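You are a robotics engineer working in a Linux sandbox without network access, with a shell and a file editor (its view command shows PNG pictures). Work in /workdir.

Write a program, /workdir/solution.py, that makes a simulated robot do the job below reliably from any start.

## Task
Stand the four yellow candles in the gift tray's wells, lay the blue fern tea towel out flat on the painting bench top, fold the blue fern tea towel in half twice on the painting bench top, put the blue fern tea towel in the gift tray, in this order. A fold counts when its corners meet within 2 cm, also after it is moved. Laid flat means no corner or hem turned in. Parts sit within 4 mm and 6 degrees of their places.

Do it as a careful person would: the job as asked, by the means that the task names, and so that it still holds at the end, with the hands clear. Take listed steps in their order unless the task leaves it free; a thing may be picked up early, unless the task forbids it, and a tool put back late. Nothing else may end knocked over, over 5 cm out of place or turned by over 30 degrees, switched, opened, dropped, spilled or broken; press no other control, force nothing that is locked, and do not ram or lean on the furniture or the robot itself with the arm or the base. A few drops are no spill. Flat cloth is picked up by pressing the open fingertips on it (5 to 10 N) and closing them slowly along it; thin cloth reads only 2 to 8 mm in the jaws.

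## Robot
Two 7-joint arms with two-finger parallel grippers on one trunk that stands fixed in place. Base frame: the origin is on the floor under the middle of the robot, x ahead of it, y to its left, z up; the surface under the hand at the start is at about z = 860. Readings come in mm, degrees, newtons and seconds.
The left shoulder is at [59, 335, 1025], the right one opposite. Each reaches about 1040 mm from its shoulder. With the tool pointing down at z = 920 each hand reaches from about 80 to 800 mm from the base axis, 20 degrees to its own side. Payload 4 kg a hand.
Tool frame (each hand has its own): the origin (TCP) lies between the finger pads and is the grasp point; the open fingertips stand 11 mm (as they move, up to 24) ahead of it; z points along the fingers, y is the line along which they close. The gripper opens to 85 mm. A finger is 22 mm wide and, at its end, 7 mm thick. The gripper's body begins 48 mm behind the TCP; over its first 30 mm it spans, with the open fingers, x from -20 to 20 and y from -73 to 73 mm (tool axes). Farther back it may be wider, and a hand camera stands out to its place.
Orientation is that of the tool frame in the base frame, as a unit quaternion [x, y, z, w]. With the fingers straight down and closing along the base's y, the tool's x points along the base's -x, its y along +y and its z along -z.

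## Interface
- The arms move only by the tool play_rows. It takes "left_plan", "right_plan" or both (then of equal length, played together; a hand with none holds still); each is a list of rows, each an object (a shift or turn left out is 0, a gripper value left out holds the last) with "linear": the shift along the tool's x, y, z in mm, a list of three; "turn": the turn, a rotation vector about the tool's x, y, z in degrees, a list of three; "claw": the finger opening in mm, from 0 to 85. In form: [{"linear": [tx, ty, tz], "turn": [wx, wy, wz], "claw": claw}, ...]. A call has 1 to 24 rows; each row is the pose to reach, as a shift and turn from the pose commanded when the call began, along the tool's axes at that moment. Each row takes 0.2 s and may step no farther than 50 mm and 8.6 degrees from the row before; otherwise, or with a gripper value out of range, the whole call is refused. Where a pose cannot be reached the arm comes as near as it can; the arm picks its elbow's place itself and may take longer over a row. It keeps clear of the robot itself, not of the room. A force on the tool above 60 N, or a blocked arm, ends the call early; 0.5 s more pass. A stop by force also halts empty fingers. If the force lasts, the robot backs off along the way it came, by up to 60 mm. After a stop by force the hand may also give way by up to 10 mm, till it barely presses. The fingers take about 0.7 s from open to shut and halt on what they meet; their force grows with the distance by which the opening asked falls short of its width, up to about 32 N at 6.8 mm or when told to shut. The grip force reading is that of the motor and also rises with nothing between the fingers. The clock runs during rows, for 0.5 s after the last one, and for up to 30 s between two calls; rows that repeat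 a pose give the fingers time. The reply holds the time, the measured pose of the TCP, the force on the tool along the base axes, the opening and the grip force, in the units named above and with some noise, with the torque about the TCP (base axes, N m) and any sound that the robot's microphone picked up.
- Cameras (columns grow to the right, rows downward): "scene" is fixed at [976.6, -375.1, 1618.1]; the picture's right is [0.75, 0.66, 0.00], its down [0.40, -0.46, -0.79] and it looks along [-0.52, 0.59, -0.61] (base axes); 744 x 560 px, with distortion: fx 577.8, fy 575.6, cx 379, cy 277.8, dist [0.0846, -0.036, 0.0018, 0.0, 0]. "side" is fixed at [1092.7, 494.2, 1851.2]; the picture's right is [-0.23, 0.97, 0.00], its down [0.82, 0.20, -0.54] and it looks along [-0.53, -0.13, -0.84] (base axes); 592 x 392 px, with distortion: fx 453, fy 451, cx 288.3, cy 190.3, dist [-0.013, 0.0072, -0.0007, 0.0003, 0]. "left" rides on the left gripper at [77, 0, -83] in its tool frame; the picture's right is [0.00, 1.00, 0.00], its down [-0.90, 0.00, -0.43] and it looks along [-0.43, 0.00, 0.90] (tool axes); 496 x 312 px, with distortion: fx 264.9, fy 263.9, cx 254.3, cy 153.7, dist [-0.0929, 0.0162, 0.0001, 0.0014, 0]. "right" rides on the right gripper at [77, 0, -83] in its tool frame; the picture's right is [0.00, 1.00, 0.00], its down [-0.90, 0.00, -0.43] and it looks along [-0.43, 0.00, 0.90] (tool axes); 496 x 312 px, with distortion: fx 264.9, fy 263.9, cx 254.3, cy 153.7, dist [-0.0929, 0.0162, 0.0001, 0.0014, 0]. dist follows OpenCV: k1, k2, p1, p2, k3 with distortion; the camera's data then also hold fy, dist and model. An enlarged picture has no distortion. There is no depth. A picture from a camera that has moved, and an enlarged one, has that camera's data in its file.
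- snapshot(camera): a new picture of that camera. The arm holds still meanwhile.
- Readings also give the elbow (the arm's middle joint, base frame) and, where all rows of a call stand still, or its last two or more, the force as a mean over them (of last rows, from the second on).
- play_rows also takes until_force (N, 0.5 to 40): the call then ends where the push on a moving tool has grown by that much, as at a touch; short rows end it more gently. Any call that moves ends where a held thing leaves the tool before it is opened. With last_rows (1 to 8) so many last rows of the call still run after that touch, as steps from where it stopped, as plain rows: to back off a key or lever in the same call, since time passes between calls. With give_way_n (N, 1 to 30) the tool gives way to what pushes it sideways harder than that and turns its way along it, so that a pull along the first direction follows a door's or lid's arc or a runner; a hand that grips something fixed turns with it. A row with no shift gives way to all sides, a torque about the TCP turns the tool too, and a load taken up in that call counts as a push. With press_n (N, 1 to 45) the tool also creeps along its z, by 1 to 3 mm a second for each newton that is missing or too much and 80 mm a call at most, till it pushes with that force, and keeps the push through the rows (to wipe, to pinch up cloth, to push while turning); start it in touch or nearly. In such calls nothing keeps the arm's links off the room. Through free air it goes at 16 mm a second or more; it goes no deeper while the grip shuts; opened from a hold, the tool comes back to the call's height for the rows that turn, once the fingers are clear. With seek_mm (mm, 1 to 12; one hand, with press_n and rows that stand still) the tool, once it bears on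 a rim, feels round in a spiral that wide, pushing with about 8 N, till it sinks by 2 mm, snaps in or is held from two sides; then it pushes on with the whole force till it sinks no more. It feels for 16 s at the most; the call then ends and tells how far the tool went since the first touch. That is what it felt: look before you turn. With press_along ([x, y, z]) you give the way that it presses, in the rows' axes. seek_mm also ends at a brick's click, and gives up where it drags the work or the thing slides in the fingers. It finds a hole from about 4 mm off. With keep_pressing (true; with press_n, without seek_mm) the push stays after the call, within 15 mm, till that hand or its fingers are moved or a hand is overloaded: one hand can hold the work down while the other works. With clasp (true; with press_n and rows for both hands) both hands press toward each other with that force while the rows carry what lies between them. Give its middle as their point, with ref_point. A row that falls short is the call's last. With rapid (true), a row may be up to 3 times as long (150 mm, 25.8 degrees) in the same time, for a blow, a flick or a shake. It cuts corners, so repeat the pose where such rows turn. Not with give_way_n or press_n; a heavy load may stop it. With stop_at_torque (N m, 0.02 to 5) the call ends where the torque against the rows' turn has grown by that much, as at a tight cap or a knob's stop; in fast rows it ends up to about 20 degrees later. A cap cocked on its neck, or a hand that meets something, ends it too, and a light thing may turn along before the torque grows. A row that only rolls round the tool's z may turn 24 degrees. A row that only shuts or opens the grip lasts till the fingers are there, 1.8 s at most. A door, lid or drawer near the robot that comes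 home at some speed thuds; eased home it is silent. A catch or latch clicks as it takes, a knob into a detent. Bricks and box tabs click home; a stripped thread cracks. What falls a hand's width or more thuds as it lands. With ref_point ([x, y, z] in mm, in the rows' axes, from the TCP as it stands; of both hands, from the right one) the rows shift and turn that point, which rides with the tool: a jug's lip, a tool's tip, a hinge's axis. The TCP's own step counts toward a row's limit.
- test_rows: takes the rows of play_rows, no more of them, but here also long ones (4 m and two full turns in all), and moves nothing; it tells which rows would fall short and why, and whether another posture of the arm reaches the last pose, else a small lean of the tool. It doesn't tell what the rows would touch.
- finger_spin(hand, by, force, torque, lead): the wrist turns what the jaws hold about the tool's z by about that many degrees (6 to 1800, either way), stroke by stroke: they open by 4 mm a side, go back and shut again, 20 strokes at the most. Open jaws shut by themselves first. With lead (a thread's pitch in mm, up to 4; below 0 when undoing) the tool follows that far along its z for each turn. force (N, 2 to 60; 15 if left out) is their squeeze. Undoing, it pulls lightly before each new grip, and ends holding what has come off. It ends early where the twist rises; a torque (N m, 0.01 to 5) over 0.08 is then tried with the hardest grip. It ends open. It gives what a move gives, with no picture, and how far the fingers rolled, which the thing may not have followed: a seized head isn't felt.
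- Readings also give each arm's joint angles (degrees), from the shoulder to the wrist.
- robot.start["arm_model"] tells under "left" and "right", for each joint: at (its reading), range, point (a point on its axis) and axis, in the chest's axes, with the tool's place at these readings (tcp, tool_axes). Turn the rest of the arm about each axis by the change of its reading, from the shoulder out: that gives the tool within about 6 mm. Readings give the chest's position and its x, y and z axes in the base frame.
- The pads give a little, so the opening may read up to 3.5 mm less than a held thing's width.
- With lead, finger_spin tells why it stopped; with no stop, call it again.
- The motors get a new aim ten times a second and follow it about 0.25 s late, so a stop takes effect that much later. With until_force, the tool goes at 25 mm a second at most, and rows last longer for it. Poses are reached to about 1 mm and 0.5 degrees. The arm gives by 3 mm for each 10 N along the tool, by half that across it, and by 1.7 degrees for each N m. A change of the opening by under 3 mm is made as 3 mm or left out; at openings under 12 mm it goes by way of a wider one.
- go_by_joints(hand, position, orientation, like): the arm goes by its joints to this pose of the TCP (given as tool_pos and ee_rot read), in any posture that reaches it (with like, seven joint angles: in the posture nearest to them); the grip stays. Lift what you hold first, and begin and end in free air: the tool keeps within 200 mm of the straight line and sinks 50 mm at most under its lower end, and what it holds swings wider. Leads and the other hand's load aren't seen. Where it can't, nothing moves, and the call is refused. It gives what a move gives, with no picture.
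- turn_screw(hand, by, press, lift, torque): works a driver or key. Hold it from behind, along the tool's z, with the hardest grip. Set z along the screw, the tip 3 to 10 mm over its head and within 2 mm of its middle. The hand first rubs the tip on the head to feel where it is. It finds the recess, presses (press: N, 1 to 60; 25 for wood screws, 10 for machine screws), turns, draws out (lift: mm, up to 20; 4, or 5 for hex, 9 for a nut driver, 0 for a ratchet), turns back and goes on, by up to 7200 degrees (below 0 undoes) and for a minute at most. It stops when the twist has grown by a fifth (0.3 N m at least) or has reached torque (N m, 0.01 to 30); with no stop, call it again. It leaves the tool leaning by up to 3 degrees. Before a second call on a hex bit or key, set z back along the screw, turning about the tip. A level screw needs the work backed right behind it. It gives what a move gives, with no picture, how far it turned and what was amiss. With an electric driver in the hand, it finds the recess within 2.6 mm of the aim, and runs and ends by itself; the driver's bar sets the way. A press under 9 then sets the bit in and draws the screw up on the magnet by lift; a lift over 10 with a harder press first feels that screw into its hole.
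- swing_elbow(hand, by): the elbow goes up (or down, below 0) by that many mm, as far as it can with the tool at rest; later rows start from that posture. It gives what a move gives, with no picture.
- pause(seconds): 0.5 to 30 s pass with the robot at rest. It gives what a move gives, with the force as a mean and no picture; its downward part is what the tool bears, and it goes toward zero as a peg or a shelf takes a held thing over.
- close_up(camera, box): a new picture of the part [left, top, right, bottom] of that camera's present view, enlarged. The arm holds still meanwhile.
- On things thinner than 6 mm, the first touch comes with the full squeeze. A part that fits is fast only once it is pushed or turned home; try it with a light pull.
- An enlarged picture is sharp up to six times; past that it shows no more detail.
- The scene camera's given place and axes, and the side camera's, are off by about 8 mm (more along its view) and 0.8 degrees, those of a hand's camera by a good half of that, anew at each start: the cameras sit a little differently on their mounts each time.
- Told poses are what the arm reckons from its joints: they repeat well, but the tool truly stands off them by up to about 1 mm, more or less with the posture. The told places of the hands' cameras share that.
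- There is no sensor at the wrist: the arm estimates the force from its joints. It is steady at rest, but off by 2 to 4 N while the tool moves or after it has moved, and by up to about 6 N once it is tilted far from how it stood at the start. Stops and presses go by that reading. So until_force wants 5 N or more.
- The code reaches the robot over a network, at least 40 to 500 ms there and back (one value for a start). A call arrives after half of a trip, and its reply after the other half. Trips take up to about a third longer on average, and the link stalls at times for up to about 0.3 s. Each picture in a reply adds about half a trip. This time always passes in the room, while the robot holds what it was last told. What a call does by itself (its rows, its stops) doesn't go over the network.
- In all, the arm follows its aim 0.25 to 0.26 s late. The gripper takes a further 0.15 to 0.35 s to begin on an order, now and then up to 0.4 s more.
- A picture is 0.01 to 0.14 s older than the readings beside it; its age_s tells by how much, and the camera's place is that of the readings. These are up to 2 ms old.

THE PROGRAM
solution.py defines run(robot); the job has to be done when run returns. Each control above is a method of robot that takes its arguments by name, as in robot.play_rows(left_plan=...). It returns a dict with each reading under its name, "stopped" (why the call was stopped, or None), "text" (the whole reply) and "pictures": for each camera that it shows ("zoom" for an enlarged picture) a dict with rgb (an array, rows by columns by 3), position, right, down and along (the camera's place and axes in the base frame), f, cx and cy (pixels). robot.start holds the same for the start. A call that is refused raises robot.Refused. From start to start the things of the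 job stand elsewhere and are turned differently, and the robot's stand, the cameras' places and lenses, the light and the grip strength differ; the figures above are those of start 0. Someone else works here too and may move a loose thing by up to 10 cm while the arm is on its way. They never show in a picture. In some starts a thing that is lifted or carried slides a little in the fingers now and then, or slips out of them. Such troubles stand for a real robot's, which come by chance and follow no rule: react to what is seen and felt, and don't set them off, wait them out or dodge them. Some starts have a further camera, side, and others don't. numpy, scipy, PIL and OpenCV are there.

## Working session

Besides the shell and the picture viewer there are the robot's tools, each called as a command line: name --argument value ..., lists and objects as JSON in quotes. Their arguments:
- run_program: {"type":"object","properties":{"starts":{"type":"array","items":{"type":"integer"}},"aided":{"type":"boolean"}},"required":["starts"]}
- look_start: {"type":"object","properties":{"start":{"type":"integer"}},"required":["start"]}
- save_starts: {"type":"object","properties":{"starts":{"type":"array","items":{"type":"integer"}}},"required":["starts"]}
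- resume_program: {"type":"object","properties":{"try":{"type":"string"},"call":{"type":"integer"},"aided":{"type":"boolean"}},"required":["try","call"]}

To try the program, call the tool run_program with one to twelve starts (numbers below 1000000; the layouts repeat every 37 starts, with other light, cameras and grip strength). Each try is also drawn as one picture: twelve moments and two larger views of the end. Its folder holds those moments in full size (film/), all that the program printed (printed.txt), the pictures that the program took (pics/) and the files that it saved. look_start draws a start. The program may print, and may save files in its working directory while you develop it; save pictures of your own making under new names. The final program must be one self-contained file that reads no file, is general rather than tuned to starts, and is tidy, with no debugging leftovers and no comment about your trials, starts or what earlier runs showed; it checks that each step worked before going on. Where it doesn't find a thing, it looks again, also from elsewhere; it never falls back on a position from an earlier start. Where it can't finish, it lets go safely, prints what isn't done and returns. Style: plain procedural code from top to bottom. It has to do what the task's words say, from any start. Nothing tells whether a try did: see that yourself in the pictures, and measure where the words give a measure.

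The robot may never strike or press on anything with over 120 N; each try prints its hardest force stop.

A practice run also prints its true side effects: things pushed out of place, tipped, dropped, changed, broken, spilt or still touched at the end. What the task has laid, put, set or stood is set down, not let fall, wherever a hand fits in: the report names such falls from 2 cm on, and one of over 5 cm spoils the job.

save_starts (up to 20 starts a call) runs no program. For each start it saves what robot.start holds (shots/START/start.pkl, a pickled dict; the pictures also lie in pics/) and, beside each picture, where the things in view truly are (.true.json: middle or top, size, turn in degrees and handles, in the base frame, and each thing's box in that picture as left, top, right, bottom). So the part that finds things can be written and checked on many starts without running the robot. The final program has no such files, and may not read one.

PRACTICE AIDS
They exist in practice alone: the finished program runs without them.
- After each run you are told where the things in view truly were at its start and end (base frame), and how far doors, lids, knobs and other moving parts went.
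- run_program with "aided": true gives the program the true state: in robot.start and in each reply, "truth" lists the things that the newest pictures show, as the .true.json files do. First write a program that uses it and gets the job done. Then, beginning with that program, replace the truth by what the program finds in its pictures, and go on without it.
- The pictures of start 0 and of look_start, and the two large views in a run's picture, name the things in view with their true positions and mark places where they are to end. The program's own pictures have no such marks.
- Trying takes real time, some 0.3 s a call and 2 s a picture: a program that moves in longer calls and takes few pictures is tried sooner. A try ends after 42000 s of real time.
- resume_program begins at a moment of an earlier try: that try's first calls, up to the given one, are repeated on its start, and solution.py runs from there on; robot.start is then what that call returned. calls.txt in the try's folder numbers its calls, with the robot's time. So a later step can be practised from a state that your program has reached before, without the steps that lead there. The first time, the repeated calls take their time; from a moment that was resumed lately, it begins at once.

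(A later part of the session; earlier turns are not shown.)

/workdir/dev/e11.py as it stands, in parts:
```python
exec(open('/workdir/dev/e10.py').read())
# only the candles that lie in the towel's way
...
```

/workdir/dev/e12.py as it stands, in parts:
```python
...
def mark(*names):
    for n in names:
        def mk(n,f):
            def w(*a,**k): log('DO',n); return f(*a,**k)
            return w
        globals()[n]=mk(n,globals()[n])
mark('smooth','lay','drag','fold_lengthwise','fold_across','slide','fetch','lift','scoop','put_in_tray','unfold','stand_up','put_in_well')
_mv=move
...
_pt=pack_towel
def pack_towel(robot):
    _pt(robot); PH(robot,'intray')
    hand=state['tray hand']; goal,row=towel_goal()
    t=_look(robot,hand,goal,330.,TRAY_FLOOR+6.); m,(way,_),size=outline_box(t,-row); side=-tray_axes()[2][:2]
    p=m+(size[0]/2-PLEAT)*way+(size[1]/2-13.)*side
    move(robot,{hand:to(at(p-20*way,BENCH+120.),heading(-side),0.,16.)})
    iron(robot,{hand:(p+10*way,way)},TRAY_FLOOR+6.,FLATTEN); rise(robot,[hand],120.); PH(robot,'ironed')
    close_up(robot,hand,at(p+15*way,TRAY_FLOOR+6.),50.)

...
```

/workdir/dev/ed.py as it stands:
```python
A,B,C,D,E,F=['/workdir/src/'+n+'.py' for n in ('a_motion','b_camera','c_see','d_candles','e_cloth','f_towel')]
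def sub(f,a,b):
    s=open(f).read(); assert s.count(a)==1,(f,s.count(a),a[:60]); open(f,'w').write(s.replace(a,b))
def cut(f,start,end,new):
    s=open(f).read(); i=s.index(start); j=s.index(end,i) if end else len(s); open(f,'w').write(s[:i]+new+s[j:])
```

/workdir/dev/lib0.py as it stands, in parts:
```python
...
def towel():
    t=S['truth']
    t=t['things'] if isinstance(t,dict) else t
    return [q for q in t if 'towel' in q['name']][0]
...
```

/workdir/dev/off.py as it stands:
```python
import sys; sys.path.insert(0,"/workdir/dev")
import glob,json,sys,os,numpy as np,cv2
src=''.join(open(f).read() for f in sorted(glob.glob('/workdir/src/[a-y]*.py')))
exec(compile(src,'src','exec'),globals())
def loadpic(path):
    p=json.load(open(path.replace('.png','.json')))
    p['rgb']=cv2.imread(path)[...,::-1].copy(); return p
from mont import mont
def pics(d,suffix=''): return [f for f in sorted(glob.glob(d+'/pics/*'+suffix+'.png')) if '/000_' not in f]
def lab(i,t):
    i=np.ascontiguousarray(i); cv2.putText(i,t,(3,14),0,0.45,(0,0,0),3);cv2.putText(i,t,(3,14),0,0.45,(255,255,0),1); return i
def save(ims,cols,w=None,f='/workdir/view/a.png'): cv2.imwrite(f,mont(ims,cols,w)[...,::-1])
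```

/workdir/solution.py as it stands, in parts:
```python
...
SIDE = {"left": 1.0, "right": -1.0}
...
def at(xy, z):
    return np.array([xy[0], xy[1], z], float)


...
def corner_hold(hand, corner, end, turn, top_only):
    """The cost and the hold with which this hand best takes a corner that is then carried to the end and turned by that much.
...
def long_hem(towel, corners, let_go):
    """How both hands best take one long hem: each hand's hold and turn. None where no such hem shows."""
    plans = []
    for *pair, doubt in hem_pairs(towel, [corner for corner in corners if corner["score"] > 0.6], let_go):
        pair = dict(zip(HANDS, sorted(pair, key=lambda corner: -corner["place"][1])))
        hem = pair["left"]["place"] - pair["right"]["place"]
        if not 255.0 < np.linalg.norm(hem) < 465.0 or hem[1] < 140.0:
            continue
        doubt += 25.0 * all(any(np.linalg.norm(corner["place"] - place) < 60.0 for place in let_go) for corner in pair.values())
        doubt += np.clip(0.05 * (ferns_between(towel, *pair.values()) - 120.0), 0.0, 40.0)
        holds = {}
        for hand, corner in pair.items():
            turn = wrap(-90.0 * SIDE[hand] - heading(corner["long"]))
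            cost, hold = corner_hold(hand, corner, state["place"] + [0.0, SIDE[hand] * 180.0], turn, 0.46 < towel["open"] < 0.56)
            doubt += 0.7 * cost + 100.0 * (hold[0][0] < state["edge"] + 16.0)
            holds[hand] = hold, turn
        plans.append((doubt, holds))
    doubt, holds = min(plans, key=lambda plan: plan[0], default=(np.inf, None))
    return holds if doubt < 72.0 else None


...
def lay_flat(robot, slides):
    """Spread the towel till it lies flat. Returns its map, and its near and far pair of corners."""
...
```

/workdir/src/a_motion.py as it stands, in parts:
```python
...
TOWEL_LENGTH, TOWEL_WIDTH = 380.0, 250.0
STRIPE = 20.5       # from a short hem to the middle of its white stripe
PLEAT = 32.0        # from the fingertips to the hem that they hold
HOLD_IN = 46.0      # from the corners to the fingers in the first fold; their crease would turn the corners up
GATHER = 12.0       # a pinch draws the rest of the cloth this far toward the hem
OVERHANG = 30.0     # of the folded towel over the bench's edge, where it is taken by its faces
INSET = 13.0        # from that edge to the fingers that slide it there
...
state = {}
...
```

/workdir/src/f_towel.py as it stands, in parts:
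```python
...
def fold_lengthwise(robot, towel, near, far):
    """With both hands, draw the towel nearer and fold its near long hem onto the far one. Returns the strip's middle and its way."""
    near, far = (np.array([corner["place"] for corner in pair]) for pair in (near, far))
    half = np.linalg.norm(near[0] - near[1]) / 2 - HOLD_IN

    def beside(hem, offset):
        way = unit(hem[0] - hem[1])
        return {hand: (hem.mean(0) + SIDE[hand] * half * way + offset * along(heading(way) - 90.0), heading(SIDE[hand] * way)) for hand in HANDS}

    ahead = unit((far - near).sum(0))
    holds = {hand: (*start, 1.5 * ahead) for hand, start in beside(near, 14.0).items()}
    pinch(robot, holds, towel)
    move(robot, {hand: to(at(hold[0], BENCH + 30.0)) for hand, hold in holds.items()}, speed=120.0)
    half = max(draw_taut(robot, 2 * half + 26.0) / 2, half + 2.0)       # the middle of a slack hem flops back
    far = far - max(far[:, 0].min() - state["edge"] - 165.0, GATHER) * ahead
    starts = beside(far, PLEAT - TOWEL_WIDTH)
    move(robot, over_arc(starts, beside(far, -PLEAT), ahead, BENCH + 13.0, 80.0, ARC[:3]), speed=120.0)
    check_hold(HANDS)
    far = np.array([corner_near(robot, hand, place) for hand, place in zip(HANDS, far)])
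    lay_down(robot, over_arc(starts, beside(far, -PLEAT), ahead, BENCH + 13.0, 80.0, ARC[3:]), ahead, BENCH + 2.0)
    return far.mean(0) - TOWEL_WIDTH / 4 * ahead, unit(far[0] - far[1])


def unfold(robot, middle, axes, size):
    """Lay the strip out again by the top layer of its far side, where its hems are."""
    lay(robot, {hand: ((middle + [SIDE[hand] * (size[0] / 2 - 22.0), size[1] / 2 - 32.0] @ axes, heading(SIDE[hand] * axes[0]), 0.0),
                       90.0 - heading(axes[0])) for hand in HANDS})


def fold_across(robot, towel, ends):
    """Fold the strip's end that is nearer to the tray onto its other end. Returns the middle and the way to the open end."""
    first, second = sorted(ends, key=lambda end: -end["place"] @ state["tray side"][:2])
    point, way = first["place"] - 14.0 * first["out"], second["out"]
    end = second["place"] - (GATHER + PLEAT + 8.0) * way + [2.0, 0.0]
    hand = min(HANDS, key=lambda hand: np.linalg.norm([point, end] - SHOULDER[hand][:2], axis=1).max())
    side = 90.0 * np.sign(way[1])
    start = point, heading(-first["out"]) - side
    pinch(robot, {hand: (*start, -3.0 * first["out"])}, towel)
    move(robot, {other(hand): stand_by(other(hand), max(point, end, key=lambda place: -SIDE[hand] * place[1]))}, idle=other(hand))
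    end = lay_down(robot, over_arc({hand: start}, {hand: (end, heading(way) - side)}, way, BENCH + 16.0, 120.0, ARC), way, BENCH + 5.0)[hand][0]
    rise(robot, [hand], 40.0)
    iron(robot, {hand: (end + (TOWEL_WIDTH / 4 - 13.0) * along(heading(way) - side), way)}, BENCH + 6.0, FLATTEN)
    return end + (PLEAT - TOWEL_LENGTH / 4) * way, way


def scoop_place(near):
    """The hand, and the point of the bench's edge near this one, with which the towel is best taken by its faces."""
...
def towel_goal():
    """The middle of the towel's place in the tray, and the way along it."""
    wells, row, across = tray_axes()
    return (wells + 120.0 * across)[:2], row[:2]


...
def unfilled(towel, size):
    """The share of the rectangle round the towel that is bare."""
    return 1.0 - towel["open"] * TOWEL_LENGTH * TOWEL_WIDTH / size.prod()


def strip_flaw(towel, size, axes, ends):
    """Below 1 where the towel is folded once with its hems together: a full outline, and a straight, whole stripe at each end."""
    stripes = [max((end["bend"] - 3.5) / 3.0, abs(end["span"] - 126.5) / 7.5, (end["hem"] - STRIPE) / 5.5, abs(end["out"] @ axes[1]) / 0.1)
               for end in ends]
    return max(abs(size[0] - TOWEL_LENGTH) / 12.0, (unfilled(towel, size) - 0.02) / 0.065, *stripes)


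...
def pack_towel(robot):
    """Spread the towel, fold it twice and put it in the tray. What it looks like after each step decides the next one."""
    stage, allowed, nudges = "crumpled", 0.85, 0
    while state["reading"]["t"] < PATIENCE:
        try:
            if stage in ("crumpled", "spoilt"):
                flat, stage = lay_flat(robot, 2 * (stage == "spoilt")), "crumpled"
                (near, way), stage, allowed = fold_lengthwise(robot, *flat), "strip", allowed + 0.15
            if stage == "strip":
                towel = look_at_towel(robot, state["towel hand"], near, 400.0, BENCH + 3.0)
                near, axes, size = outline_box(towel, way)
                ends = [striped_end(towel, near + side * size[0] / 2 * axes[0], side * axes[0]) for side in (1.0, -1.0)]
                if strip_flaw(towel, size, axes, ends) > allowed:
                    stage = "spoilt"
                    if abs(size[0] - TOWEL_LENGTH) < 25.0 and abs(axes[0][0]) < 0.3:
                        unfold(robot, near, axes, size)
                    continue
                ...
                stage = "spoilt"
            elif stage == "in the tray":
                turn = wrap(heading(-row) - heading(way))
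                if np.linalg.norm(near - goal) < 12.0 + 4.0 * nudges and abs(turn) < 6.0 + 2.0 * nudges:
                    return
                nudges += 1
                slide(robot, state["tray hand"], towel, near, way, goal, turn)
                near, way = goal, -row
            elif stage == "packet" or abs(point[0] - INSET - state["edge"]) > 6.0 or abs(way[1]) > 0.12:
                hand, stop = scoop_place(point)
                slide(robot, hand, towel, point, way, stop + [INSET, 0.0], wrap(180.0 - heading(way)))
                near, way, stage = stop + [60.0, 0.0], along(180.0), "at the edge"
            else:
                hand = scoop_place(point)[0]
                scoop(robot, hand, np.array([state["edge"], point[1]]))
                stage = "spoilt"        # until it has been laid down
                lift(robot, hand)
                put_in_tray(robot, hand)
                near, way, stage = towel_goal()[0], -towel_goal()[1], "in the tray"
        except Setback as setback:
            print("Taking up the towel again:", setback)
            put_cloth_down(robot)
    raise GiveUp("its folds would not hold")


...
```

```bash
cd /workdir; cp -r src /tmp/src_ctx8; cat > /tmp/e.py <<'EOF'
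exec(open('/workdir/dev/ed.py').read())
sub(A,'''HOLD_IN = 46.0      # from the corners to the fingers in the first fold; their crease would turn the corners up
''','')
sub(F,'/ 2 - HOLD_IN','/ 2 - 22.0')
sub(F,'(GATHER + PLEAT + 8.0)','(GATHER + PLEAT + 6.5)')
cut(F,'    stripes = [max((end["bend"]','def pack_towel','''    stripes = [max((end["bend"] - 3.5) / 3.6, abs(end["span"] - 126.5) / 9.0, (end["hem"] - STRIPE) / 6.6, abs(end["out"] @ axes[1]) / 0.12)
               for end in ends]
    return max(abs(size[0] - TOWEL_LENGTH) / 14.0, (unfilled(towel, size) - 0.02) / 0.078, *stripes)


def packet_flaw(towel, size, end, overhanging):
    """Below 1 where the towel is folded twice with its corners together. An end that droops over the edge tells little."""
    stripe = max((end["bend"] - 3.5) / 3.6, abs(end["span"] - 129.0) / 6.6, (end["hem"] - STRIPE) / 8.2, abs(size[0] - 187.0) / 7.2)
    bare = (unfilled(towel, size) - 0.02) / 0.044
    return max(bare / 1.8, stripe / 4.5) if overhanging else max(bare, stripe)


''')
sub(F,'stage, allowed, nudges = "crumpled", 0.85, 0','stage, allowed, nudges = "crumpled", 0.93, 0')
sub(F,'''                (near, way), stage, allowed = fold_lengthwise(robot, *flat), "strip", allowed + 0.15
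''','''                (near, way), stage, allowed, nudges = fold_lengthwise(robot, *flat), "strip", allowed + 0.07, 0
''')
sub(F,'''            elif stage == "packet" or abs(point[0] - INSET - state["edge"]) > 6.0 or abs(way[1]) > 0.12:
                hand, stop = scoop_place(point)
''','''            elif stage == "packet" or abs(point[0] - INSET - state["edge"]) > 4.0 + 2.0 * nudges or abs(way[1]) > 0.08 + 0.04 * nudges:
                hand, stop = scoop_place(point)
                nudges += 1
''')
sub(F,'''                near, way, stage = towel_goal()[0], -towel_goal()[1], "in the tray"''','''                near, way, stage, nudges = towel_goal()[0], -towel_goal()[1], "in the tray", 0''')
EOF
python3 /tmp/e.py; cat dev/xlib.py; cat dev/queue.txt; cat dev/dbg.py; grep -n "DO\|SEE\|pinch\|seen" runs/043_start61/log.txt | sed -n 8,70p | cut -c1-220
```

```text
import fcntl,os
def pop():
    with open('/workdir/dev/queue.txt','r+') as f:
        fcntl.flock(f,fcntl.LOCK_EX); L=f.read().strip().split('\n'); f.seek(0); f.truncate(); f.write('\n'.join(L[1:])+'\n')
    return L[0]
def gs(tag,hs): log(tag,*['%s z%.1f F%.0f gap %.1f gf %.0f'%(h[0],pose_of(h)[0][2]-860,reading(h,'force')[2],reading(h,'finger_gap'),reading(h,'grasp_force')) for h in hs])
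def resume(robot):
    keep(robot.start)
    robot.start.setdefault('pictures',{})
    for c in ('left','right','scene'): robot.start['pictures'][c]=snap(robot,c)
    learn_lenses(robot); state['edge']=tb()[0]-440; state['finger row']={h:190 for h in HANDS}
    X,Y=tb()[:2]; state['tried']=[]; state['tray side']=np.array([0,1.,0]); state['tray hand']='left'; state['towel hand']='right'
    state['wells']=np.array([[X-295+k*58.5,Y+27,RACK] for k in (-1.5,-.5,.5,1.5)])
    tray=Y+27; apart=np.clip(tray,355,627); state['place']=np.array([state['edge']+160,tray-apart]); state['room']={1.:min(apart-200,330),-1.:-280.}
def tb(): return state['truth']['painting bench top_top']['top']
def Q(robot,tag=None):
    snap(robot,'scene'); q=np.array(tw()['own_corners'],float)
    if tag: log(tag,q.astype(int).tolist(),'top',tw()['top_z'],'spread %.0f'%max(np.linalg.norm(a-b) for a,b in combinations(q,2)))
    return q
def up(robot,hs,z): move(robot,{h:to(at(pose_of(h)[0],860+z)) for h in hs},speed=150.)
def run(robot):
    line=pop(); resume(robot); log('EXP',line)
    try: exec(line,globals(),{'robot':robot})
    except (Setback,GiveUp) as e: print(e)


import time
STARTS={(356, 410, 1201): 0, (373, -49, 1204): 1, (342, 158, 1208): 2, (390, 449, 1128): 3, (408, 476, 1140): 4, (344, 150, 1204): 5, (417, 194, 1164): 6, (414, 199, 1158): 7, (416, 196, 1108): 8, (385, 252, 1168): 9, (361, 105, 1165): 10, (271, 609, 1189): 11, (386, 250, 1155): 12, (432, 157, 1141): 13, (356, 292, 1175): 14, (325, 435, 1208): 15, (370, 70, 1182): 16, (391, 242, 1142): 17, (401, 226, 1145): 18, (357, 118, 1157): 19, (376, 264, 1151): 20, (352, 296, 1201): 21, (433, 154, 1114): 22, (387, 247, 1187): 23, (296, 589, 1198): 24, (367, 82, 1176): 25, (342, 422, 1199): 26, (335, 546, 1154): 27, (354, 128, 1196): 28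, (332, 177, 1213): 29, (454, 432, 1127): 30, (411, 486, 1161): 31, (444, 313, 1112): 32, (366, 279, 1212): 33, (420, 187, 1160): 34, (334, 174, 1194): 35, (309, 214, 1210): 36}
T0=time.time()
def which(robot):
    p=np.array(robot.start['left_tool_pos'])
    return STARTS[min(STARTS,key=lambda k:np.linalg.norm(p-k))]
def log(*a):
    with open('log.txt','a') as f: print('[%.1f/%.0f]'%(state['reading']['t'],time.time()-T0),*a,file=f)
def brief(tag,hs=HANDS):
    log(tag,*["| %s %s F%s gap %.1f gf %.1f"%(h[0],pose_of(h)[0].round(1).tolist(),reading(h,'force').tolist(),reading(h,'finger_gap'),reading(h,'grasp_force')) for h in hs])
_keep=keep
def keep(r):
    if r.get('truth'):
        for t in r['truth']:
            if 'votive' not in t['name']: state.setdefault('truth',{})[t['name']+('_top' if 'top' in t else '')]=t
        state['truth_all']=r['truth']
    r=_keep(r)
    if r.get('stopped') and 'as was asked' not in r['stopped']: log('STOP',r['stopped'][:90])
    return r
def snap(robot,c): return keep(robot.snapshot(camera=c))['pictures'][c]
def tw(): return state['truth']['blue fern tea towel']
def tcorners(robot,cam='scene'):
    if cam: snap(robot,cam)
    t=tw(); log('corners',np.array(t['own_corners'],int).tolist(),'open',t['lies_open'],'top',t['top_z']); return np.array(t['own_corners'])
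def zoom(robot,P,cam='side',half=50):
    p=robot.start['pictures'][cam]
    d=np.array(P,float)-p['position']; z=d@p['along']; u=p['f']*(d@p['right'])/z+p['cx']; v=p['f']*(d@p['down'])/z+p['cy']
    H,W=p['rgb'].shape[:2]; hv=half*H/W
    u=np.clip(u,half,W-half);v=np.clip(v,hv,H-hv)
    return keep(robot.close_up(camera=cam,box=[int(u-half),int(v-hv),int(u+half),int(v+hv)]))['pictures']['zoom']
def fmt(x):
    if isinstance(x,np.ndarray): return str(np.round(x,2 if np.abs(x).max(initial=0)<=1.01 else 1).tolist()) if x.size<=16 else '<%s>'%(x.shape,)
    if isinstance(x,(float,np.floating)): return '%.2f'%x
    if isinstance(x,dict): return '{'+','.join('%s:%s'%(k,fmt(v)) for k,v in x.items())+'}' if 'rgb' not in x else 'view'
    if isinstance(x,(list,tuple)): return '('+','.join(fmt(v) for v in x[:8])+')'
    if callable(x) or hasattr(x,'play_rows'): return ''
    return str(x)
def trace(*names,args=False,hands=False):
    for n in names:
        def mk(n,f):
            def w(*a,**k):
                r=f(*a,**k)
                log(n,*([fmt(list(a)),fmt(k)] if args else []),'->',fmt(r))
                if hands:
                    hs=[h for h in HANDS if any(isinstance(x,(str,list,tuple,dict)) and (h==x if isinstance(x,str) else any(isinstance(y,str) and y==h for y in x)) for x in a)]
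                    brief('   ',hs)
                return r
            return w
        globals()[n]=mk(n,globals()[n])
_move=move
def move(robot,paths,*a,**k):
    try: return _move(robot,paths,*a,**k)
    except Setback as e:
        if 'fell' in str(e): log('SHORT',fmt(paths)); brief('  '); log(state['reading']['text'][:400].replace('\n',' '))
        raise
_print=print
def print(*a,**k):
    if 'file' in k: return _print(*a,**k)
    log('PRINT',*[str(x)[:110] for x in a])
def tcandles(tag='true'):
    log(tag,[(c['centre'],c['tilt']) for c in state.get('truth_all',[]) if 'votive' in c['name']])
18:[142.7/253] pinch {right:([497.2, -251.7],135.30)}
20:[171.5/362] SEE area 0.800 right [1.3, -1.5, -1.7, -0.2, -0.4, 0.1] level 862.0
22:[171.5/363]   seen [([728, -38], 0.98), ([529, -283], 0.95)]
23:[171.5/363] DO lay
24:[171.5/363] pinch {left:([695.3, -38.3],0.06),right:([531.9, -257.0],-128.94)}
27:[214.3/559] SEE area 0.863 right [1.3, -1.5, -1.7, -0.2, -0.4, 0.1] level 862.0
29:[214.3/559]   seen [([453, -254], 1.0), ([706, -251], 1.0), ([721, 65], 0.99)]
30:[214.3/559] DO lay
31:[214.3/559] pinch {left:([493.1, 62.2],80.71),right:([466.9, -232.2],-90.16)}
34:[253.0/754] SEE area 0.916 right [1.3, -1.5, -1.7, -0.2, -0.4, 0.1] level 862.0
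36:[253.0/755]   seen [([439, -250], 1.0), ([692, -256], 1.0)]
37:[253.0/755] DO lay
38:[253.0/755] pinch {left:([453.0, 60.5],92.15),right:([454.2, -228.9],-92.27)}
41:[289.1/929] SEE area 0.921 right [1.3, -1.5, -1.7, -0.2, -0.4, 0.1] level 862.0
43:[289.1/929]   seen [([442, -260], 1.0), ([697, -247], 1.0)]
44:[289.1/929] DO lay
45:[289.1/929] pinch {left:([440.6, 61.1],96.75),right:([455.4, -237.1],-87.92)}
48:[329.7/1126] SEE area 0.933 right [1.3, -1.5, -1.7, -0.2, -0.4, 0.1] level 862.0
50:[329.7/1126]   seen [([435, -257], 1.0), ([691, -262], 1.0), ([692, 101], 0.48)]
51:[329.7/1126] DO lay
52:[329.7/1126] pinch {left:([460.3, 64.4],89.56),right:([449.1, -235.1],-89.20)}
55:[364.7/1316] SEE area 0.916 right [1.3, -1.5, -1.7, -0.2, -0.4, 0.1] level 862.0
57:[364.7/1317]   seen [([440, -248], 1.0), ([694, -251], 1.0)]
58:[364.7/1317] DO drag
59:[364.7/1317] pinch {right:([454.9, -226.7],88.05)}
62:[390.6/1447] SEE area 0.419 right [1.3, -1.5, -1.7, -0.2, -0.4, 0.1] level 862.0
64:[390.6/1447]   seen [([497, 102], 0.58)]
65:[390.6/1447] DO drag
66:[390.6/1447] pinch {right:([475.0, -247.1],53.01)}
69:[422.0/1638] SEE area 0.458 right [1.3, -1.5, -1.7, -0.2, -0.4, 0.1] level 862.0
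71:[422.0/1639]   seen [([628, -292], 0.96), ([688, -248], 0.78)]
72:[422.0/1639] DO drag
73:[422.0/1639] pinch {right:([623.8, -266.2],-48.24)}
75:[443.0/1721] SEE area 0.509 right [1.3, -1.5, -1.7, -0.2, -0.4, 0.1] level 862.0
77:[443.0/1722]   seen [([607, -393], 0.92), ([650, -347], 0.72), ([640, 48], 0.54)]
78:[443.0/1722] DO drag
79:[443.0/1722] pinch {right:([621.1, 11.5],63.22)}
83:[467.2/1808] SEE area 0.430 right [1.3, -1.5, -1.7, -0.2, -0.4, 0.1] level 862.0
85:[467.2/1808]   seen [([594, -319], 0.82), ([648, -272], 0.71), ([472, 13], 0.7)]
86:[467.2/1808] DO lay
87:[467.2/1808] pinch {left:([566.6, 28.1],113.85),right:([623.7, -264.0],-50.73)}
90:[507.9/1994] SEE area 0.575 right [1.3, -1.5, -1.7, -0.2, -0.4, 0.1] level 862.0
92:[507.9/1995]   seen [([509, 47], 1.0), ([566, -181], 1.0), ([660, -296], 0.97), ([708, -271], 0.96), ([742, 116], 0.92)]
93:[507.9/1995] DO lay
94:[507.9/1995] pinch {left:([530.7, 32.3],112.21),right:([662.7, -270.4],-63.43)}
97:[543.2/2127] SEE area 0.988 right [1.3, -1.5, -1.7, -0.2, -0.4, 0.1] level 862.0
99:[543.2/2128]   seen [([439, -247], 1.0), ([455, 129], 1.0), ([692, -261], 1.0), ([708, 107], 1.0)]
102:[543.2/2128] DO fold_lengthwise
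103:[543.2/2128] pinch {left:([466.9, 82.1],87.53),right:([454.6, -201.9],-92.47)}
106:[558.3/2219]   seen [([589, 105], 1.0)]
108:[558.3/2227]   seen [([579, -254], 1.0)]
114:[577.9/2299] SEE area 0.501 right [1.3, -1.5, -1.7, -0.2, -0.4, 0.1] level 863.0
121:[577.9/2299] DO fold_across
122:[577.9/2299] pinch {right:([530.8, 101.2],-4.82)}
130:[608.7/2481] SEE area 0.260 right [1.3, -1.5, -1.7, -0.2, -0.4, 0.1] level 865.0
137:[608.7/2481] DO slide
138:[638.5/2570] SEE area 0.260 right [1.3, -1.5, -1.7, -0.2, -0.4, 0.1] level 865.0
145:[638.5/2570] DO scoop
147:[656.3/2608] DO lift
149:[659.4/2631] DO put_in_tray
151:[677.8/2721] SEE area 0.259 left [-0.7, 0.5, 2.6, -0.2, 0.4, 0.2] level 878.0
```

```bash
cd /workdir; cat dev/lk.py dev/seq.py dev/sum.py; ls runs/043_start61 | head -30; python3 dev/sum.py runs/042* runs/043*
```

```text
# lk.py cols run@slice ... : raw zoom pictures of towel looks
exec(open('/workdir/dev/seq.py').read().split("if __name__")[0])
ims=[]
for d in sys.argv[2:]:
    d,_,sl=d.partition('@')
    for f,k in eval('zooms(d)[%s]'%(sl or ':')):
        ims.append(lab(cv2.imread(f)[...,::-1],'%s t%s %s %s'%(d[-2:],k['t'],k.get('open'),k['note']))); print(k['t'],str(k.get('Q')).replace(' ',''))
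save(ims,int(sys.argv[1]),int(os.environ.get('W',520)))
# seq.py run_dir... : plan views of every towel look with true corners (digits) and next pinch points
exec(open('/workdir/dev/off.py').read())
import re,ast
def looks(d):
    L=open(d+'/log.txt').read().split('\n'); out=[]
    for l in L:
        if ' SEE ' in l:
            out.append({'t':l[1:l.index('.')],'pinch':[],'note':''})
            if '[' in l[8:]: out[-1]['err']=np.array(ast.literal_eval(l[l.index('[',8):l.rindex(']')+1])); out[-1]['level']=float(l.split()[-1])
        elif out and ' corners ' in l and 'Q' not in out[-1]:
            out[-1]['Q']=ast.literal_eval(l[l.index('[[' ):l.index(']]')+2]); out[-1]['open']=l.split('open ')[1].split()[0]
        elif out and ' pinch ' in l:
            out[-1]['pinch']+=[(h,float(x),float(y),float(a)) for h,x,y,a in re.findall(r'(left|right):\(\[([-\d.]+), ([-\d.]+)\],([-\d.]+)',l)]
        elif out and 'PRINT' in l: out[-1]['note']+=' !'+l.split('again:')[-1][4:20]
        elif out and ' DO ' in l: out[-1]['note']+=' '+l.split()[-1][:6]
        elif out and 'lifted' in l: out[-1]['note']+='^'
        elif out and ' PH ' not in l and (' spread ' in l or ' pairs ' in l): out[-1]['note']+=' ('+l.split(None,2)[2]+')'
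    return out
def zooms(d):
    ks=looks(d); fs=pics(d,'_zoom')
    if 'PH ironed' in open(d+'/log.txt').read(): fs=fs[:-2]
    return list(zip(fs[-len(ks):],ks)) if ks else []
def plan(f,k,half=(200,260),step=1.7,err=np.zeros(6)):
    v=lens(loadpic(f),k.get('err',err)); H,W=v['rgb'].shape[:2]
    c=on_plane(v,[[W/2,H/2]],BENCH)[0]; P=grid(c,half,k.get('level',862),step)
    im=np.ascontiguousarray(sample(v,v['rgb'],P)[::-1,::-1]); H,W=im.shape[:2]
    px=lambda p:(int(W-1-(p[1]-P[0,0,1])/step),int(H-1-(p[0]-P[0,0,0])/step))
    for i,q in enumerate(k.get('Q',[])): cv2.putText(im,str(i),tuple(np.add(px(q),(-4,4)).tolist()),0,0.4,(255,60,60),1)
    for h,x,y,a in k['pinch']:
        p=np.array([x,y]); cv2.line(im,px(p-20*along(a+90)),px(p+20*along(a+90)),(0,255,0) if h=='left' else (255,0,255),2)
    cv2.putText(im,k['note'],(1,H-4),0,0.42,(0,0,0),3);cv2.putText(im,k['note'],(1,H-4),0,0.42,(255,255,255),1)
    return lab(im,'%s t%s %s'%(f.split('/')[-3][9:],k['t'],k.get('open')))
if __name__=='__main__':
    rows=[]; n=int(os.environ.get('N',9)); step=float(os.environ.get('STEPMM',3))
    for d in sys.argv[1:]:
        d,_,sl=d.partition('@')
        rows+=[plan(f,k,step=step,half=(175,250)) for f,k in eval('zooms(d)[%s]'%(sl or ':'))]
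    save(rows,n)
# sum.py run... : one compact line per start
import sys,re
for d in sys.argv[1:]:
    out=[]; t0=None
    for l in open(d+'/log.txt'):
        m=re.match(r'\[(\d+)\.\d/(\d+)\] +(.*)',l)
        if not m: continue
        t,w,s=m.groups()
        if s.startswith('room'): out.append('|t%s|'%t)
        elif s.startswith('SEE'): out.append(s.split()[2][1:4] if s.split()[2][0]=='0' else '1.0')
        elif s.startswith('DO'): out.append({'drag':'D','lay':'L','smooth':'s','fold_lengthwise':'F1@'+t,'fold_across':'F2@'+t,'slide':'sl','scoop':'sc','lift':'','put_in_tray':'T','fetch':'FETCH','unfold':'U','stand_up':'u','put_in_well':'w'}.get(s.split()[1],s.split()[1]))
        elif s.startswith('lifted'): out.append('^')
        elif s.startswith('pairs'): out.append('(%s)'%','.join(s.split()[1:]))
        elif s.startswith('spread'): out.append('<%s>'%s.split()[1])
        elif '_flaw' in s: out.append('f'+s.split()[-1])
        elif s.startswith('PRINT'): out.append('!'+s.split(':')[-1].strip()[:26]+'!')
        elif s.startswith('PH intray') or s.startswith('PH ironed'): out.append(s.split()[1]+s.split()[-1])
        elif s.startswith('CRASH'): out.append('CRASH')
        elif s.startswith('END'): out.append('END%s/%s'%(t,w))
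    print(d.split('start')[1]+':',' '.join(o for o in out if o))
calls.txt
film
film.png
log.txt
pics
printed.txt
solution.py
39: w u !the candle was missed! u w u !the candle did not stay st! u w !the candle does not go int! w u !the held thing left the to! u w |t414| .29 D .74 L .93 L 1.0 F1@528 .49 (3,5) f0.48 F2@562 .25 <12> f0.40 sl .25 <13> f0.17 sl .25 <15> f0.12 sc T .25 <11> f0.38 END697/2317
40: w w u !the held thing left the to! u w u w |t206| .25 D .49 D ^ .44 D ^ .56 L .67 L .82 L .97 s .99 F1@437 .49 (18,17) f1.11 .49 L .47 L .34 D ^ .46 L .48 L .69 L .97 s .98 s .98 L .99 F1@782 .50 (2,3) f0.51 F2@812 .26 <18> f0.67 sl !the towel is not folded an! !the held thing left the to! END855/3690
43: w !the candle has been moved! w w u !the held thing left the to! w |t210| .30 D .61 D .63 D ^ .37 L .51 L .41 L !the held thing left the to! .36 L .44 L .39 D ^ .59 L .81 L .99 F1@593 .50 (9,7) f0.71 F2@631 .26 <7> f0.42 sl .23 <13> f0.33 sc T .25 <11> f0.44 END739/3264
45: w w w u w |t173| .32 D .88 D .94 L !the cloth is not in the fi! .95 L .97 L 1.0 L .95 L 1.0 s 1.0 F1@436 .50 (7,14) f1.00 F2@474 .25 <12> f0.23 sl .25 <11> f0.18 sl .24 <16> f0.11 sc T .25 <11> f0.25 END613/2506
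46: w w !the candle does not go int! w u !the candle has been moved! w w |t280| .27 D .55 L .63 L .86 L .91 L .91 L .91 D ^ .64 D ^ .53 L .53 L .50 D ^ .46 L .51 L .93 L .91 L !the towel is not folded an! END809/3757
47: w w w u !the held thing left the to! w |t165| .32 D .57 L .67 L 1.0 F1@277 .50 (13,15) f1.16 .50 L .42 L .89 L 1.0 F1@427 .49 (19,27) f2.41 .49 L .48 L .32 D ^ .43 L .72 L .85 L 1.0 F1@693 .44 (29,48) f2.45 .44 L .49 L !the towel is not folded an! END807/3864
49: w !the candle has been moved! w u w w |t186| .26 D !the right hand fell short! !the right hand fell short! .42 D .36 D ^ .40 D ^ .45 L .50 L .84 L 1.0 F1@410 .54 (31,27) f2.20 .54 L .57 L 1.0 s 1.0 F1@541 .50 (5,18) f0.85 F2@573 .29 <160> f2.58 .29 D ^ .24 D .34 L .50 L .53 L .47 D ^ .41 L !the towel is not folded an! END836/3981
51: !the candle has been moved! w w w u w |t201| .32 D .71 L .98 s .99 F1@293 .49 (12,9) f0.53 F2@329 .25 <16> f0.80 sl .25 <17> f0.50 sc T .26 <16> f0.38 END447/1686
53: w w u w u w |t205| .29 D .50 L .80 L 1.0 F1@323 .49 (19,13) f1.13 .49 L .57 L .63 L 1.0 F1@488 .50 (10,8) f0.48 F2@524 .26 <7> f0.37 sl .25 <15> f0.19 sl .25 <21> f0.13 sc T .25 <6> f0.17 END657/2858
55: w w w u w |t193| .27 D .64 D .77 D ^ .37 L .36 L .90 L .91 D ^ .55 L .88 L .99 s 1.0 F1@500 .50 (6,6) f0.59 F2@531 .26 <12> f0.41 sl .24 <30> f0.16 sc T .25 <26> f0.17 END636/2780
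56: w w u w u w |t234| .23 D .57 L .80 L 1.0 F1@333 .49 (19,2) f0.47 F2@368 .26 <20> f0.74 sl .26 <21> f0.29 sl .25 <20> f0.34 sc T .26 <21> f0.72 END489/1926
57: u w w w u !the held thing left the to! u !the candle has been moved! w |t244| .26 D .70 L .79 L 1.0 F1@353 .50 (15,4) f0.75 F2@386 .25 <16> f0.44 sl .25 <35> f0.13 sc T .26 <13> f0.43 END504/1773
58: w w w w |t153| .29 D .46 L .81 L .87 L .99 F1@302 .49 (8,23) f0.90 F2@337 .25 <15> f0.35 sl .25 <23> f0.11 sc T .25 <12> f0.39 intray12 ironed12 END477/1842
59: w w w u w |t202| .29 D .61 L .99 F1@268 .49 (3,7) f0.70 F2@308 .25 <10> f0.29 sl .25 <9> f0.15 sl .25 <20> f0.18 sc T .26 <10> f0.19 intray10 ironed9 END464/1673
60: w w w u !the held thing left the to! u w |t179| .24 D .30 D ^ .33 L .72 L .88 L .98 L .88 L .98 L .98 L .98 L .98 s .99 F1@536 .44 (30,54) f4.23 U L .44 L .52 L .59 L !the towel is not folded an! END720/2792
61: w w w w |t138| .30 D .80 L .86 L .91 L .92 L .93 L .91 D ^ .41 D ^ .45 D .50 D ^ .43 L .57 L .98 F1@543 .50 (7,14) f0.81 F2@577 .26 <13> f0.39 sl .26 <21> f0.21 sc T .25 <13> f0.20 intray13 ironed12 END699/2778
62: w w w w |t138| .28 D .75 L .97 s .98 L .98 s .99 s .99 L .99 s .99 F1@357 .50 (27,6) f0.81 F2@395 .26 <28> f1.11 .26 D ^ .24 D .24 D ^ .48 L .49 L .46 D ^ .53 L .87 L .98 s !the towel is not folded an! END717/2916
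63: w w w u w |t183| .25 D .48 L !the held thing left the to! .29 D ^ .29 D ^ .42 L .47 L .70 L .97 L 1.0 F1@504 .50 (5,20) f0.58 F2@540 .26 <20> f0.62 sl .25 <17> f0.20 sc T .26 <21> f0.71 intray21 ironed21 END678/2610
64: w w w !the held thing left the to! w u w |t173| .27 D .54 L .52 D ^ .49 L .43 L .55 L .84 L .98 s 1.0 F1@433 .44 (28,65) f2.45 U L .58 L .63 L .72 L .99 s .99 s .99 L 1.0 F1@703 .49 (14,26) f0.97 F2@733 .25 <12> f0.23 sl !the towel is not folded an! END779/3244
65: w w w u w |t157| .30 D .43 L .66 D .53 D ^ .60 D .64 D .65 D ^ .60 L .56 L 1.0 F1@414 .50 (15,20) f1.29 U L .64 L .64 L .99 F1@564 .49 (4,17) f0.82 F2@600 .25 <19> f0.31 sl .25 <24> f0.36 sc T .25 <19> f0.30 intray19 ironed19 END716/2946
66: !the candle has been moved! w u w u w u w |t224| .32 D .61 L .76 L 1.0 s 1.0 F1@355 .50 (16,6) f0.38 F2@391 .25 <11> f0.26 sl .25 <18> f0.08 sc T .26 <13> f0.31 intray13 ironed12 END508/1769
67: w w w u w |t152| .26 D .63 L .89 L 1.0 F1@256 .49 (20,14) f1.08 U L .66 L .67 L 1.0 s 1.0 s 1.0 L 1.0 s 1.0 F1@489 .49 (19,10) f1.04 F2@523 .26 <29> f0.79 sl .24 <27> f0.35 sl .24 <29> f0.45 sl .24 <31> f0.42 sl .24 <33> f0.38 sl .24 <32> f0.29 sl .24 <32> f0.29 sl !the towel is not folded an! END702/2717
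74: w !the candle has been moved! w u w u w |t258| .29 D .65 L .86 L 1.0 F1@383 .50 (7,39) f2.52 U L .57 L .85 L 1.0 F1@538 .50 (35,11) f0.85 F2@578 .26 <14> f0.44 sl .25 <19> f0.13 sc T !the towel is not folded an! END712/2597
75: w w w u w |t168| .30 D .62 L .98 s 1.0 F1@257 .49 (17,18) f1.60 U L .46 L .58 L .99 s 1.0 F1@421 .49 (19,15) f1.10 F2@457 .25 <23> f0.91 sl .25 <31> f0.40 sc T .25 <29> f0.58 intray29 ironed30 END552/2117
```

```bash
cd /workdir; grep -n "close_up" runs/043_start61/calls.txt | sed -n 1,30p | cut -c1-100; W=420 python3 dev/lk.py 3 runs/043_start61@2:8
```

```text
23:23 44.0 s close_up
29:29 51.4 s close_up
37:37 65.9 s close_up
43:43 74.1 s close_up
51:51 87.7 s close_up
57:57 95.1 s close_up
65:65 110.2 s close_up
71:71 117.8 s close_up
84:84 143.2 s close_up
96:96 172.1 s close_up
110:110 214.8 s close_up
124:124 253.6 s close_up
138:138 289.6 s close_up
152:152 330.2 s close_up
166:166 365.2 s close_up
177:177 391.1 s close_up
188:188 422.5 s close_up
198:198 443.5 s close_up
208:208 467.7 s close_up
222:222 508.5 s close_up
236:236 543.8 s close_up
258:258 578.4 s close_up
281:281 609.2 s close_up
293:293 639.0 s close_up
308:308 678.3 s close_up
312:312 680.9 s close_up
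318:318 690.4 s close_up
214 [[453,-258,862],[707,-253,866],[725,25,867],[485,56,876]]
253 [[691,-256,871],[441,-251,866],[442,49,861],[696,56,861]]
289 [[442,-263,861],[696,-247,869],[677,67,865],[427,51,865]]
329 [[689,-261,870],[436,-258,865],[448,55,862],[684,102,861]]
364 [[440,-251,861],[694,-251,869],[706,56,868],[455,66,872]]
390 [[509,96,865],[534,-136,861],[449,-254,873],[582,-121,861]]
```

View /workdir/view/a.png

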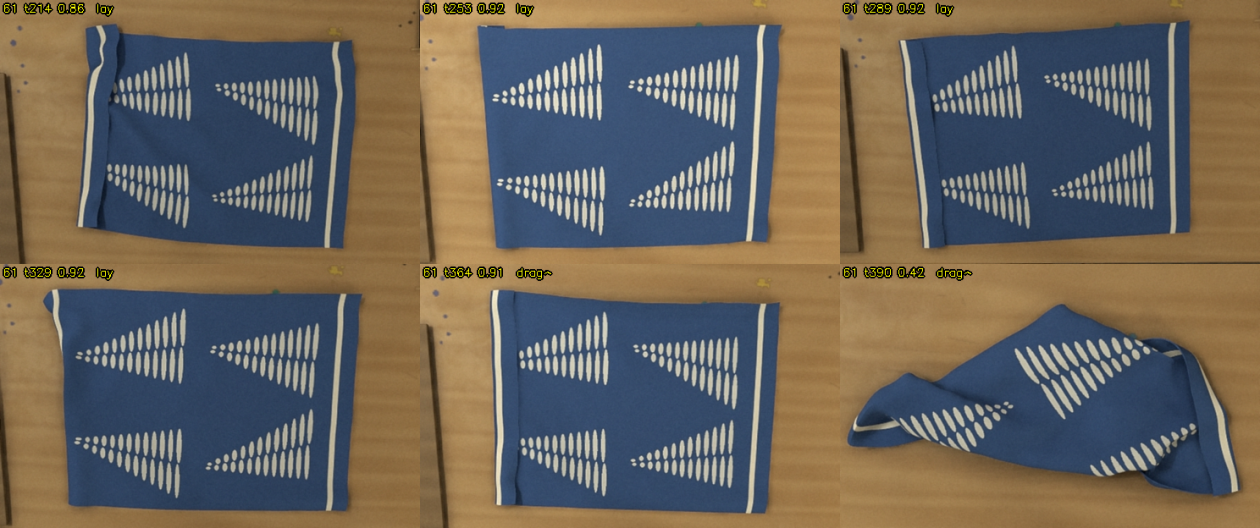

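```bash
cd /workdir; grep -n "close_up" runs/043_start60/calls.txt | tail -14 | cut -c1-100 | tr '\n' ';'; echo; W=420 python3 dev/lk.py 3 runs/043_start60@5:11 runs/043_start62@2:8; grep "seen\|uneven\|DO" runs/043_start62/log.txt | sed -n 7,45p | cut -c1-170
```

```text
133:133 227.6 s close_up;147:147 262.9 s close_up;161:161 302.8 s close_up;175:175 342.6 s close_up;189:189 374.4 s close_up;203:203 409.7 s close_up;217:217 446.9 s close_up;231:231 481.8 s close_up;245:245 516.3 s close_up;254:254 536.3 s close_up;276:276 567.4 s close_up;290:290 605.4 s close_up;304:304 645.0 s close_up;320:320 686.0 s close_up;
342 [[694,93,861],[457,62,887],[471,-299,866],[722,-269,872]]
374 [[471,118,867],[707,72,873],[701,-261,876],[456,-258,861]]
409 [[691,104,862],[462,72,890],[452,-282,867],[701,-266,875]]
446 [[692,90,863],[461,70,890],[442,-287,866],[697,-277,870]]
481 [[692,91,864],[458,76,889],[440,-283,866],[694,-275,870]]
516 [[466,118,867],[717,91,861],[697,-269,864],[443,-251,861]]
206 [[454,-376,862],[704,-345,869],[676,10,861],[430,-11,869]]
227 [[436,-351,862],[685,-321,869],[651,42,861],[405,15,870]]
265 [[690,-353,871],[437,-342,865],[458,30,866],[702,-3,866]]
285 [[692,-359,870],[439,-342,865],[458,26,866],[704,2,865]]
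303 [[692,-360,870],[440,-343,865],[458,25,866],[705,2,865]]
339 [[443,-375,861],[695,-362,871],[691,7,869],[443,-9,869]]
[166.2/327]   seen [([554, -403], 1.0), ([756, -97], 1.0), ([592, 14], 0.96)]
[166.2/327] DO lay
[206.9/489]   seen [([450, -377], 1.0), ([703, -347], 1.0), ([675, 6], 0.91), ([428, -8], 0.82)]
[206.9/489] unevenness -> 55.29
[206.9/489] unevenness -> 28.45
[206.9/489] DO smooth
[227.5/549]   seen [([432, -352], 1.0), ([650, 40], 1.0), ([684, -323], 1.0), ([401, 16], 0.85)]
[227.5/549] DO lay
[265.4/725]   seen [([433, -341], 1.0), ([455, 30], 1.0), ([688, -356], 1.0), ([700, 0], 0.92)]
[265.4/725] unevenness -> 15.04
[265.4/725] unevenness -> 25.23
[265.4/725] DO smooth
[285.2/799]   seen [([455, 26], 1.0), ([689, -363], 1.0), ([435, -343], 0.93), ([702, 4], 0.81)]
[285.2/799] unevenness -> 21.93
[285.2/799] unevenness -> 57.25
[285.2/799] DO smooth
[303.6/849]   seen [([435, -344], 1.0), ([455, 25], 1.0), ([689, -364], 1.0), ([702, 4], 0.85)]
[303.6/849] unevenness -> 13.34
[303.6/849] unevenness -> 46.28
[303.6/849] DO lay
[339.4/1021]   seen [([440, -375], 1.0), ([690, 7], 1.0), ([694, -365], 1.0), ([440, -6], 0.93)]
[339.4/1021] unevenness -> 21.43
[339.4/1021] unevenness -> 10.24
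[339.4/1021] DO smooth
[357.8/1084]   seen [([438, -373], 1.0), ([692, -365], 1.0), ([691, 8], 1.0), ([439, -1], 0.98)]
[357.8/1084] unevenness -> 8.98
[357.8/1084] unevenness -> 8.98
[357.8/1084] DO fold_lengthwise
[377.1/1230]   seen [([580, 11], 1.0)]
[377.1/1238]   seen [([574, -356], 0.87)]
[395.5/1340] DO fold_across
[427.4/1553]   seen [([463, -355], 0.83), ([581, -347], 0.77)]
[427.4/1553] DO drag
[456.1/1735]   seen [([511, 8], 0.97), ([434, -113], 0.83), ([430, -58], 0.81)]
[456.1/1735] DO drag
[479.2/1831]   seen [([597, -287], 1.0), ([473, -364], 0.79), ([491, -323], 0.77)]
[479.2/1831] DO drag
[510.2/1998]   seen [([515, 16], 1.0), ([533, -359], 1.0), ([669, -324], 1.0), ([435, -14], 0.98)]
[510.2/1998] DO lay
```

View /workdir/view/a.png

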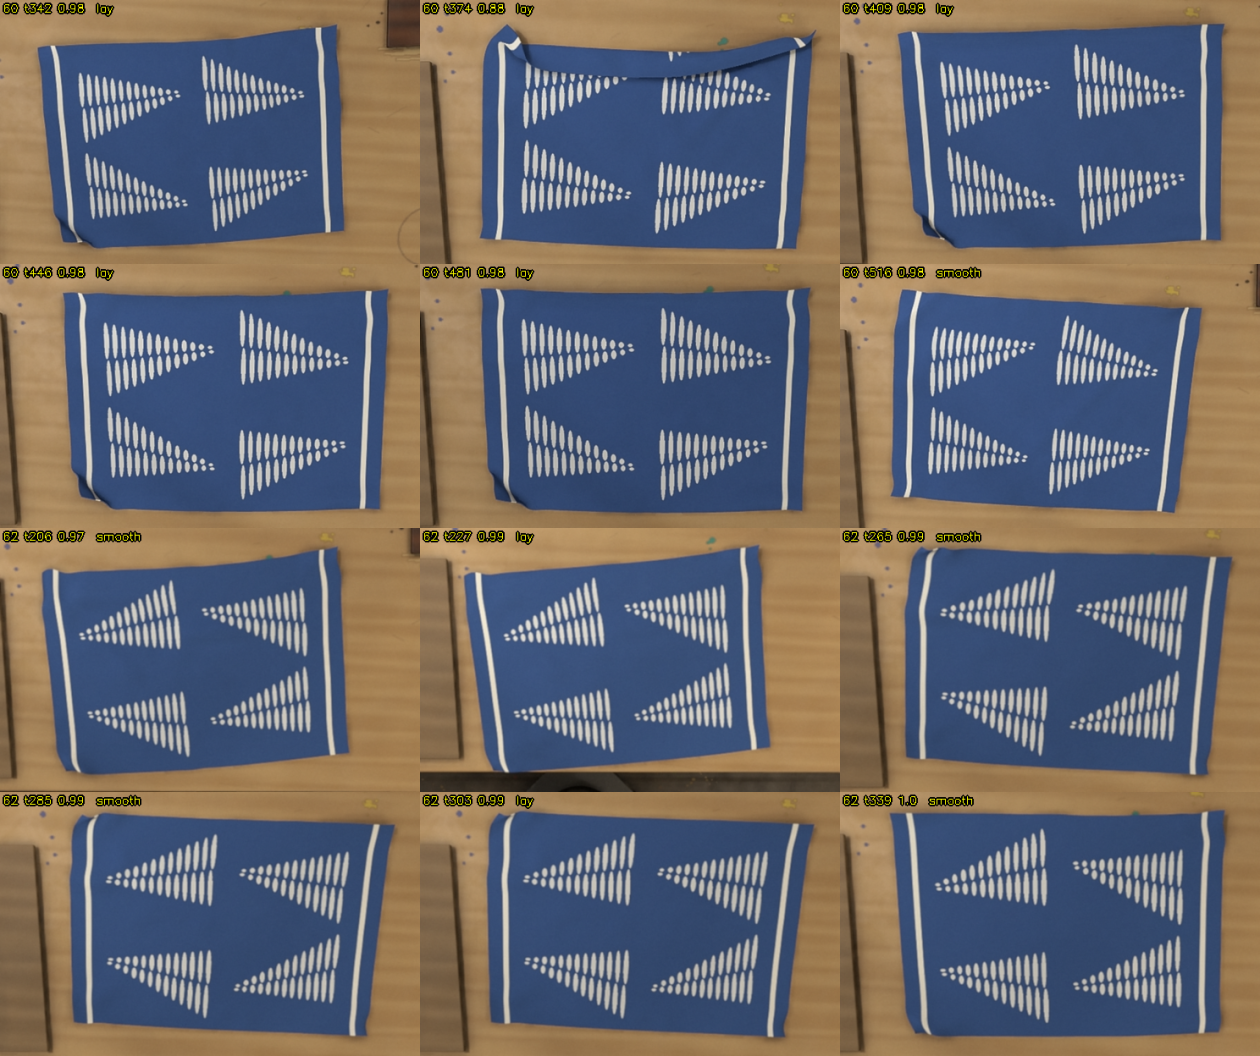

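```bash
cd /workdir; cat > /tmp/e.py <<'EOF'
exec(open('/workdir/dev/ed.py').read())
sub(F,'''        doubt += 25.0 * all(any(np.linalg.norm(corner["place"] - place) < 60.0 for place in let_go) for corner in pair.values())
''','''        if all(any(np.linalg.norm(corner["place"] - place) < 60.0 for place in let_go) for corner in pair.values()):
            doubt += 50.0 if towel["open"] > 0.95 else 25.0
''')
sub(F,'''            cost, hold = corner_hold(hand, corner, state["place"] + [0.0, SIDE[hand] * 180.0], turn, 0.46 < towel["open"] < 0.56)
''','''            doubled = 0.46 < towel["open"] < 0.56 or 0.85 < towel["open"] < 0.95 and "length" in corner
            cost, hold = corner_hold(hand, corner, state["place"] + [0.0, SIDE[hand] * 180.0], turn, doubled)
''')
sub('/workdir/dev/e10.py',"mark('smooth',","mark('unfold','smooth',")
EOF
python3 /tmp/e.py; cat dev/e12.py | head -20; cat > dev/x7.py <<'EOF'
exec_=None
def spread_for(robot,secs):
    global PATIENCE
    PATIENCE=state['reading']['t']+secs
    state['towel']=np.array([at(state['place'],862.)])
    lay_flat(robot,0)
EOF
sed -e '/^PATIENCE=800/,$d' dev/e10.py > /tmp/e10b.py; cat src/[a-y]*.py dev/dbg.py /tmp/e10b.py dev/xlib.py dev/x7.py > solution.py; python3 -c "import solution"; printf 'spread_for(robot,60)\nspread_for(robot,60)\nspread_for(robot,60)\nspread_for(robot,60)\n' > dev/queue.txt
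```

```text
_se=striped_end
trace('striped_end','mounting_error','outline_box','corner_near','strip_flaw','packet_flaw','unevenness','tray_moved','draw_taut','find_candle','scoop_place')
def gs(tag,hs): log(tag,*['%s z%.0f gap %.1f gf %.0f F%s'%(h[0],pose_of(h)[0][2]-860,reading(h,'finger_gap'),reading(h,'grasp_force'),reading(h,'force').round().astype(int).tolist()) for h in hs])
_pinch=pinch
def pinch(robot,holds,*a):
    log('pinch',fmt({h:v[:2] for h,v in holds.items()}))
    try: _pinch(robot,holds,*a)
    finally: gs('  shut',holds)
_look=look_at_towel
def look_at_towel(robot,hand,near,*a,**k):
    t=_look(robot,hand,near,*a,**k)
    log('SEE area %.3f'%t['open'],hand,fmt(state['error'][hand]),'level',t['level'])
    if 'truth' not in state: return t
    q=tcorners(robot,None)
    if t['open']<.3 and t['level']>863: log('  spread %.0f'%max(np.linalg.norm(a-b) for a,b in combinations(q,2)))
    elif t['level']>862.5: log('  pairs %.0f %.0f'%(np.linalg.norm(q[0]-q[1]),np.linalg.norm(q[2]-q[3])))
    return t
_tc=towel_corners
def towel_corners(t):
    r=_tc(t); log('  seen',[(c['place'].round().astype(int).tolist(),round(c['score'],2)) for c in r if c['score']>.45]); return r
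```

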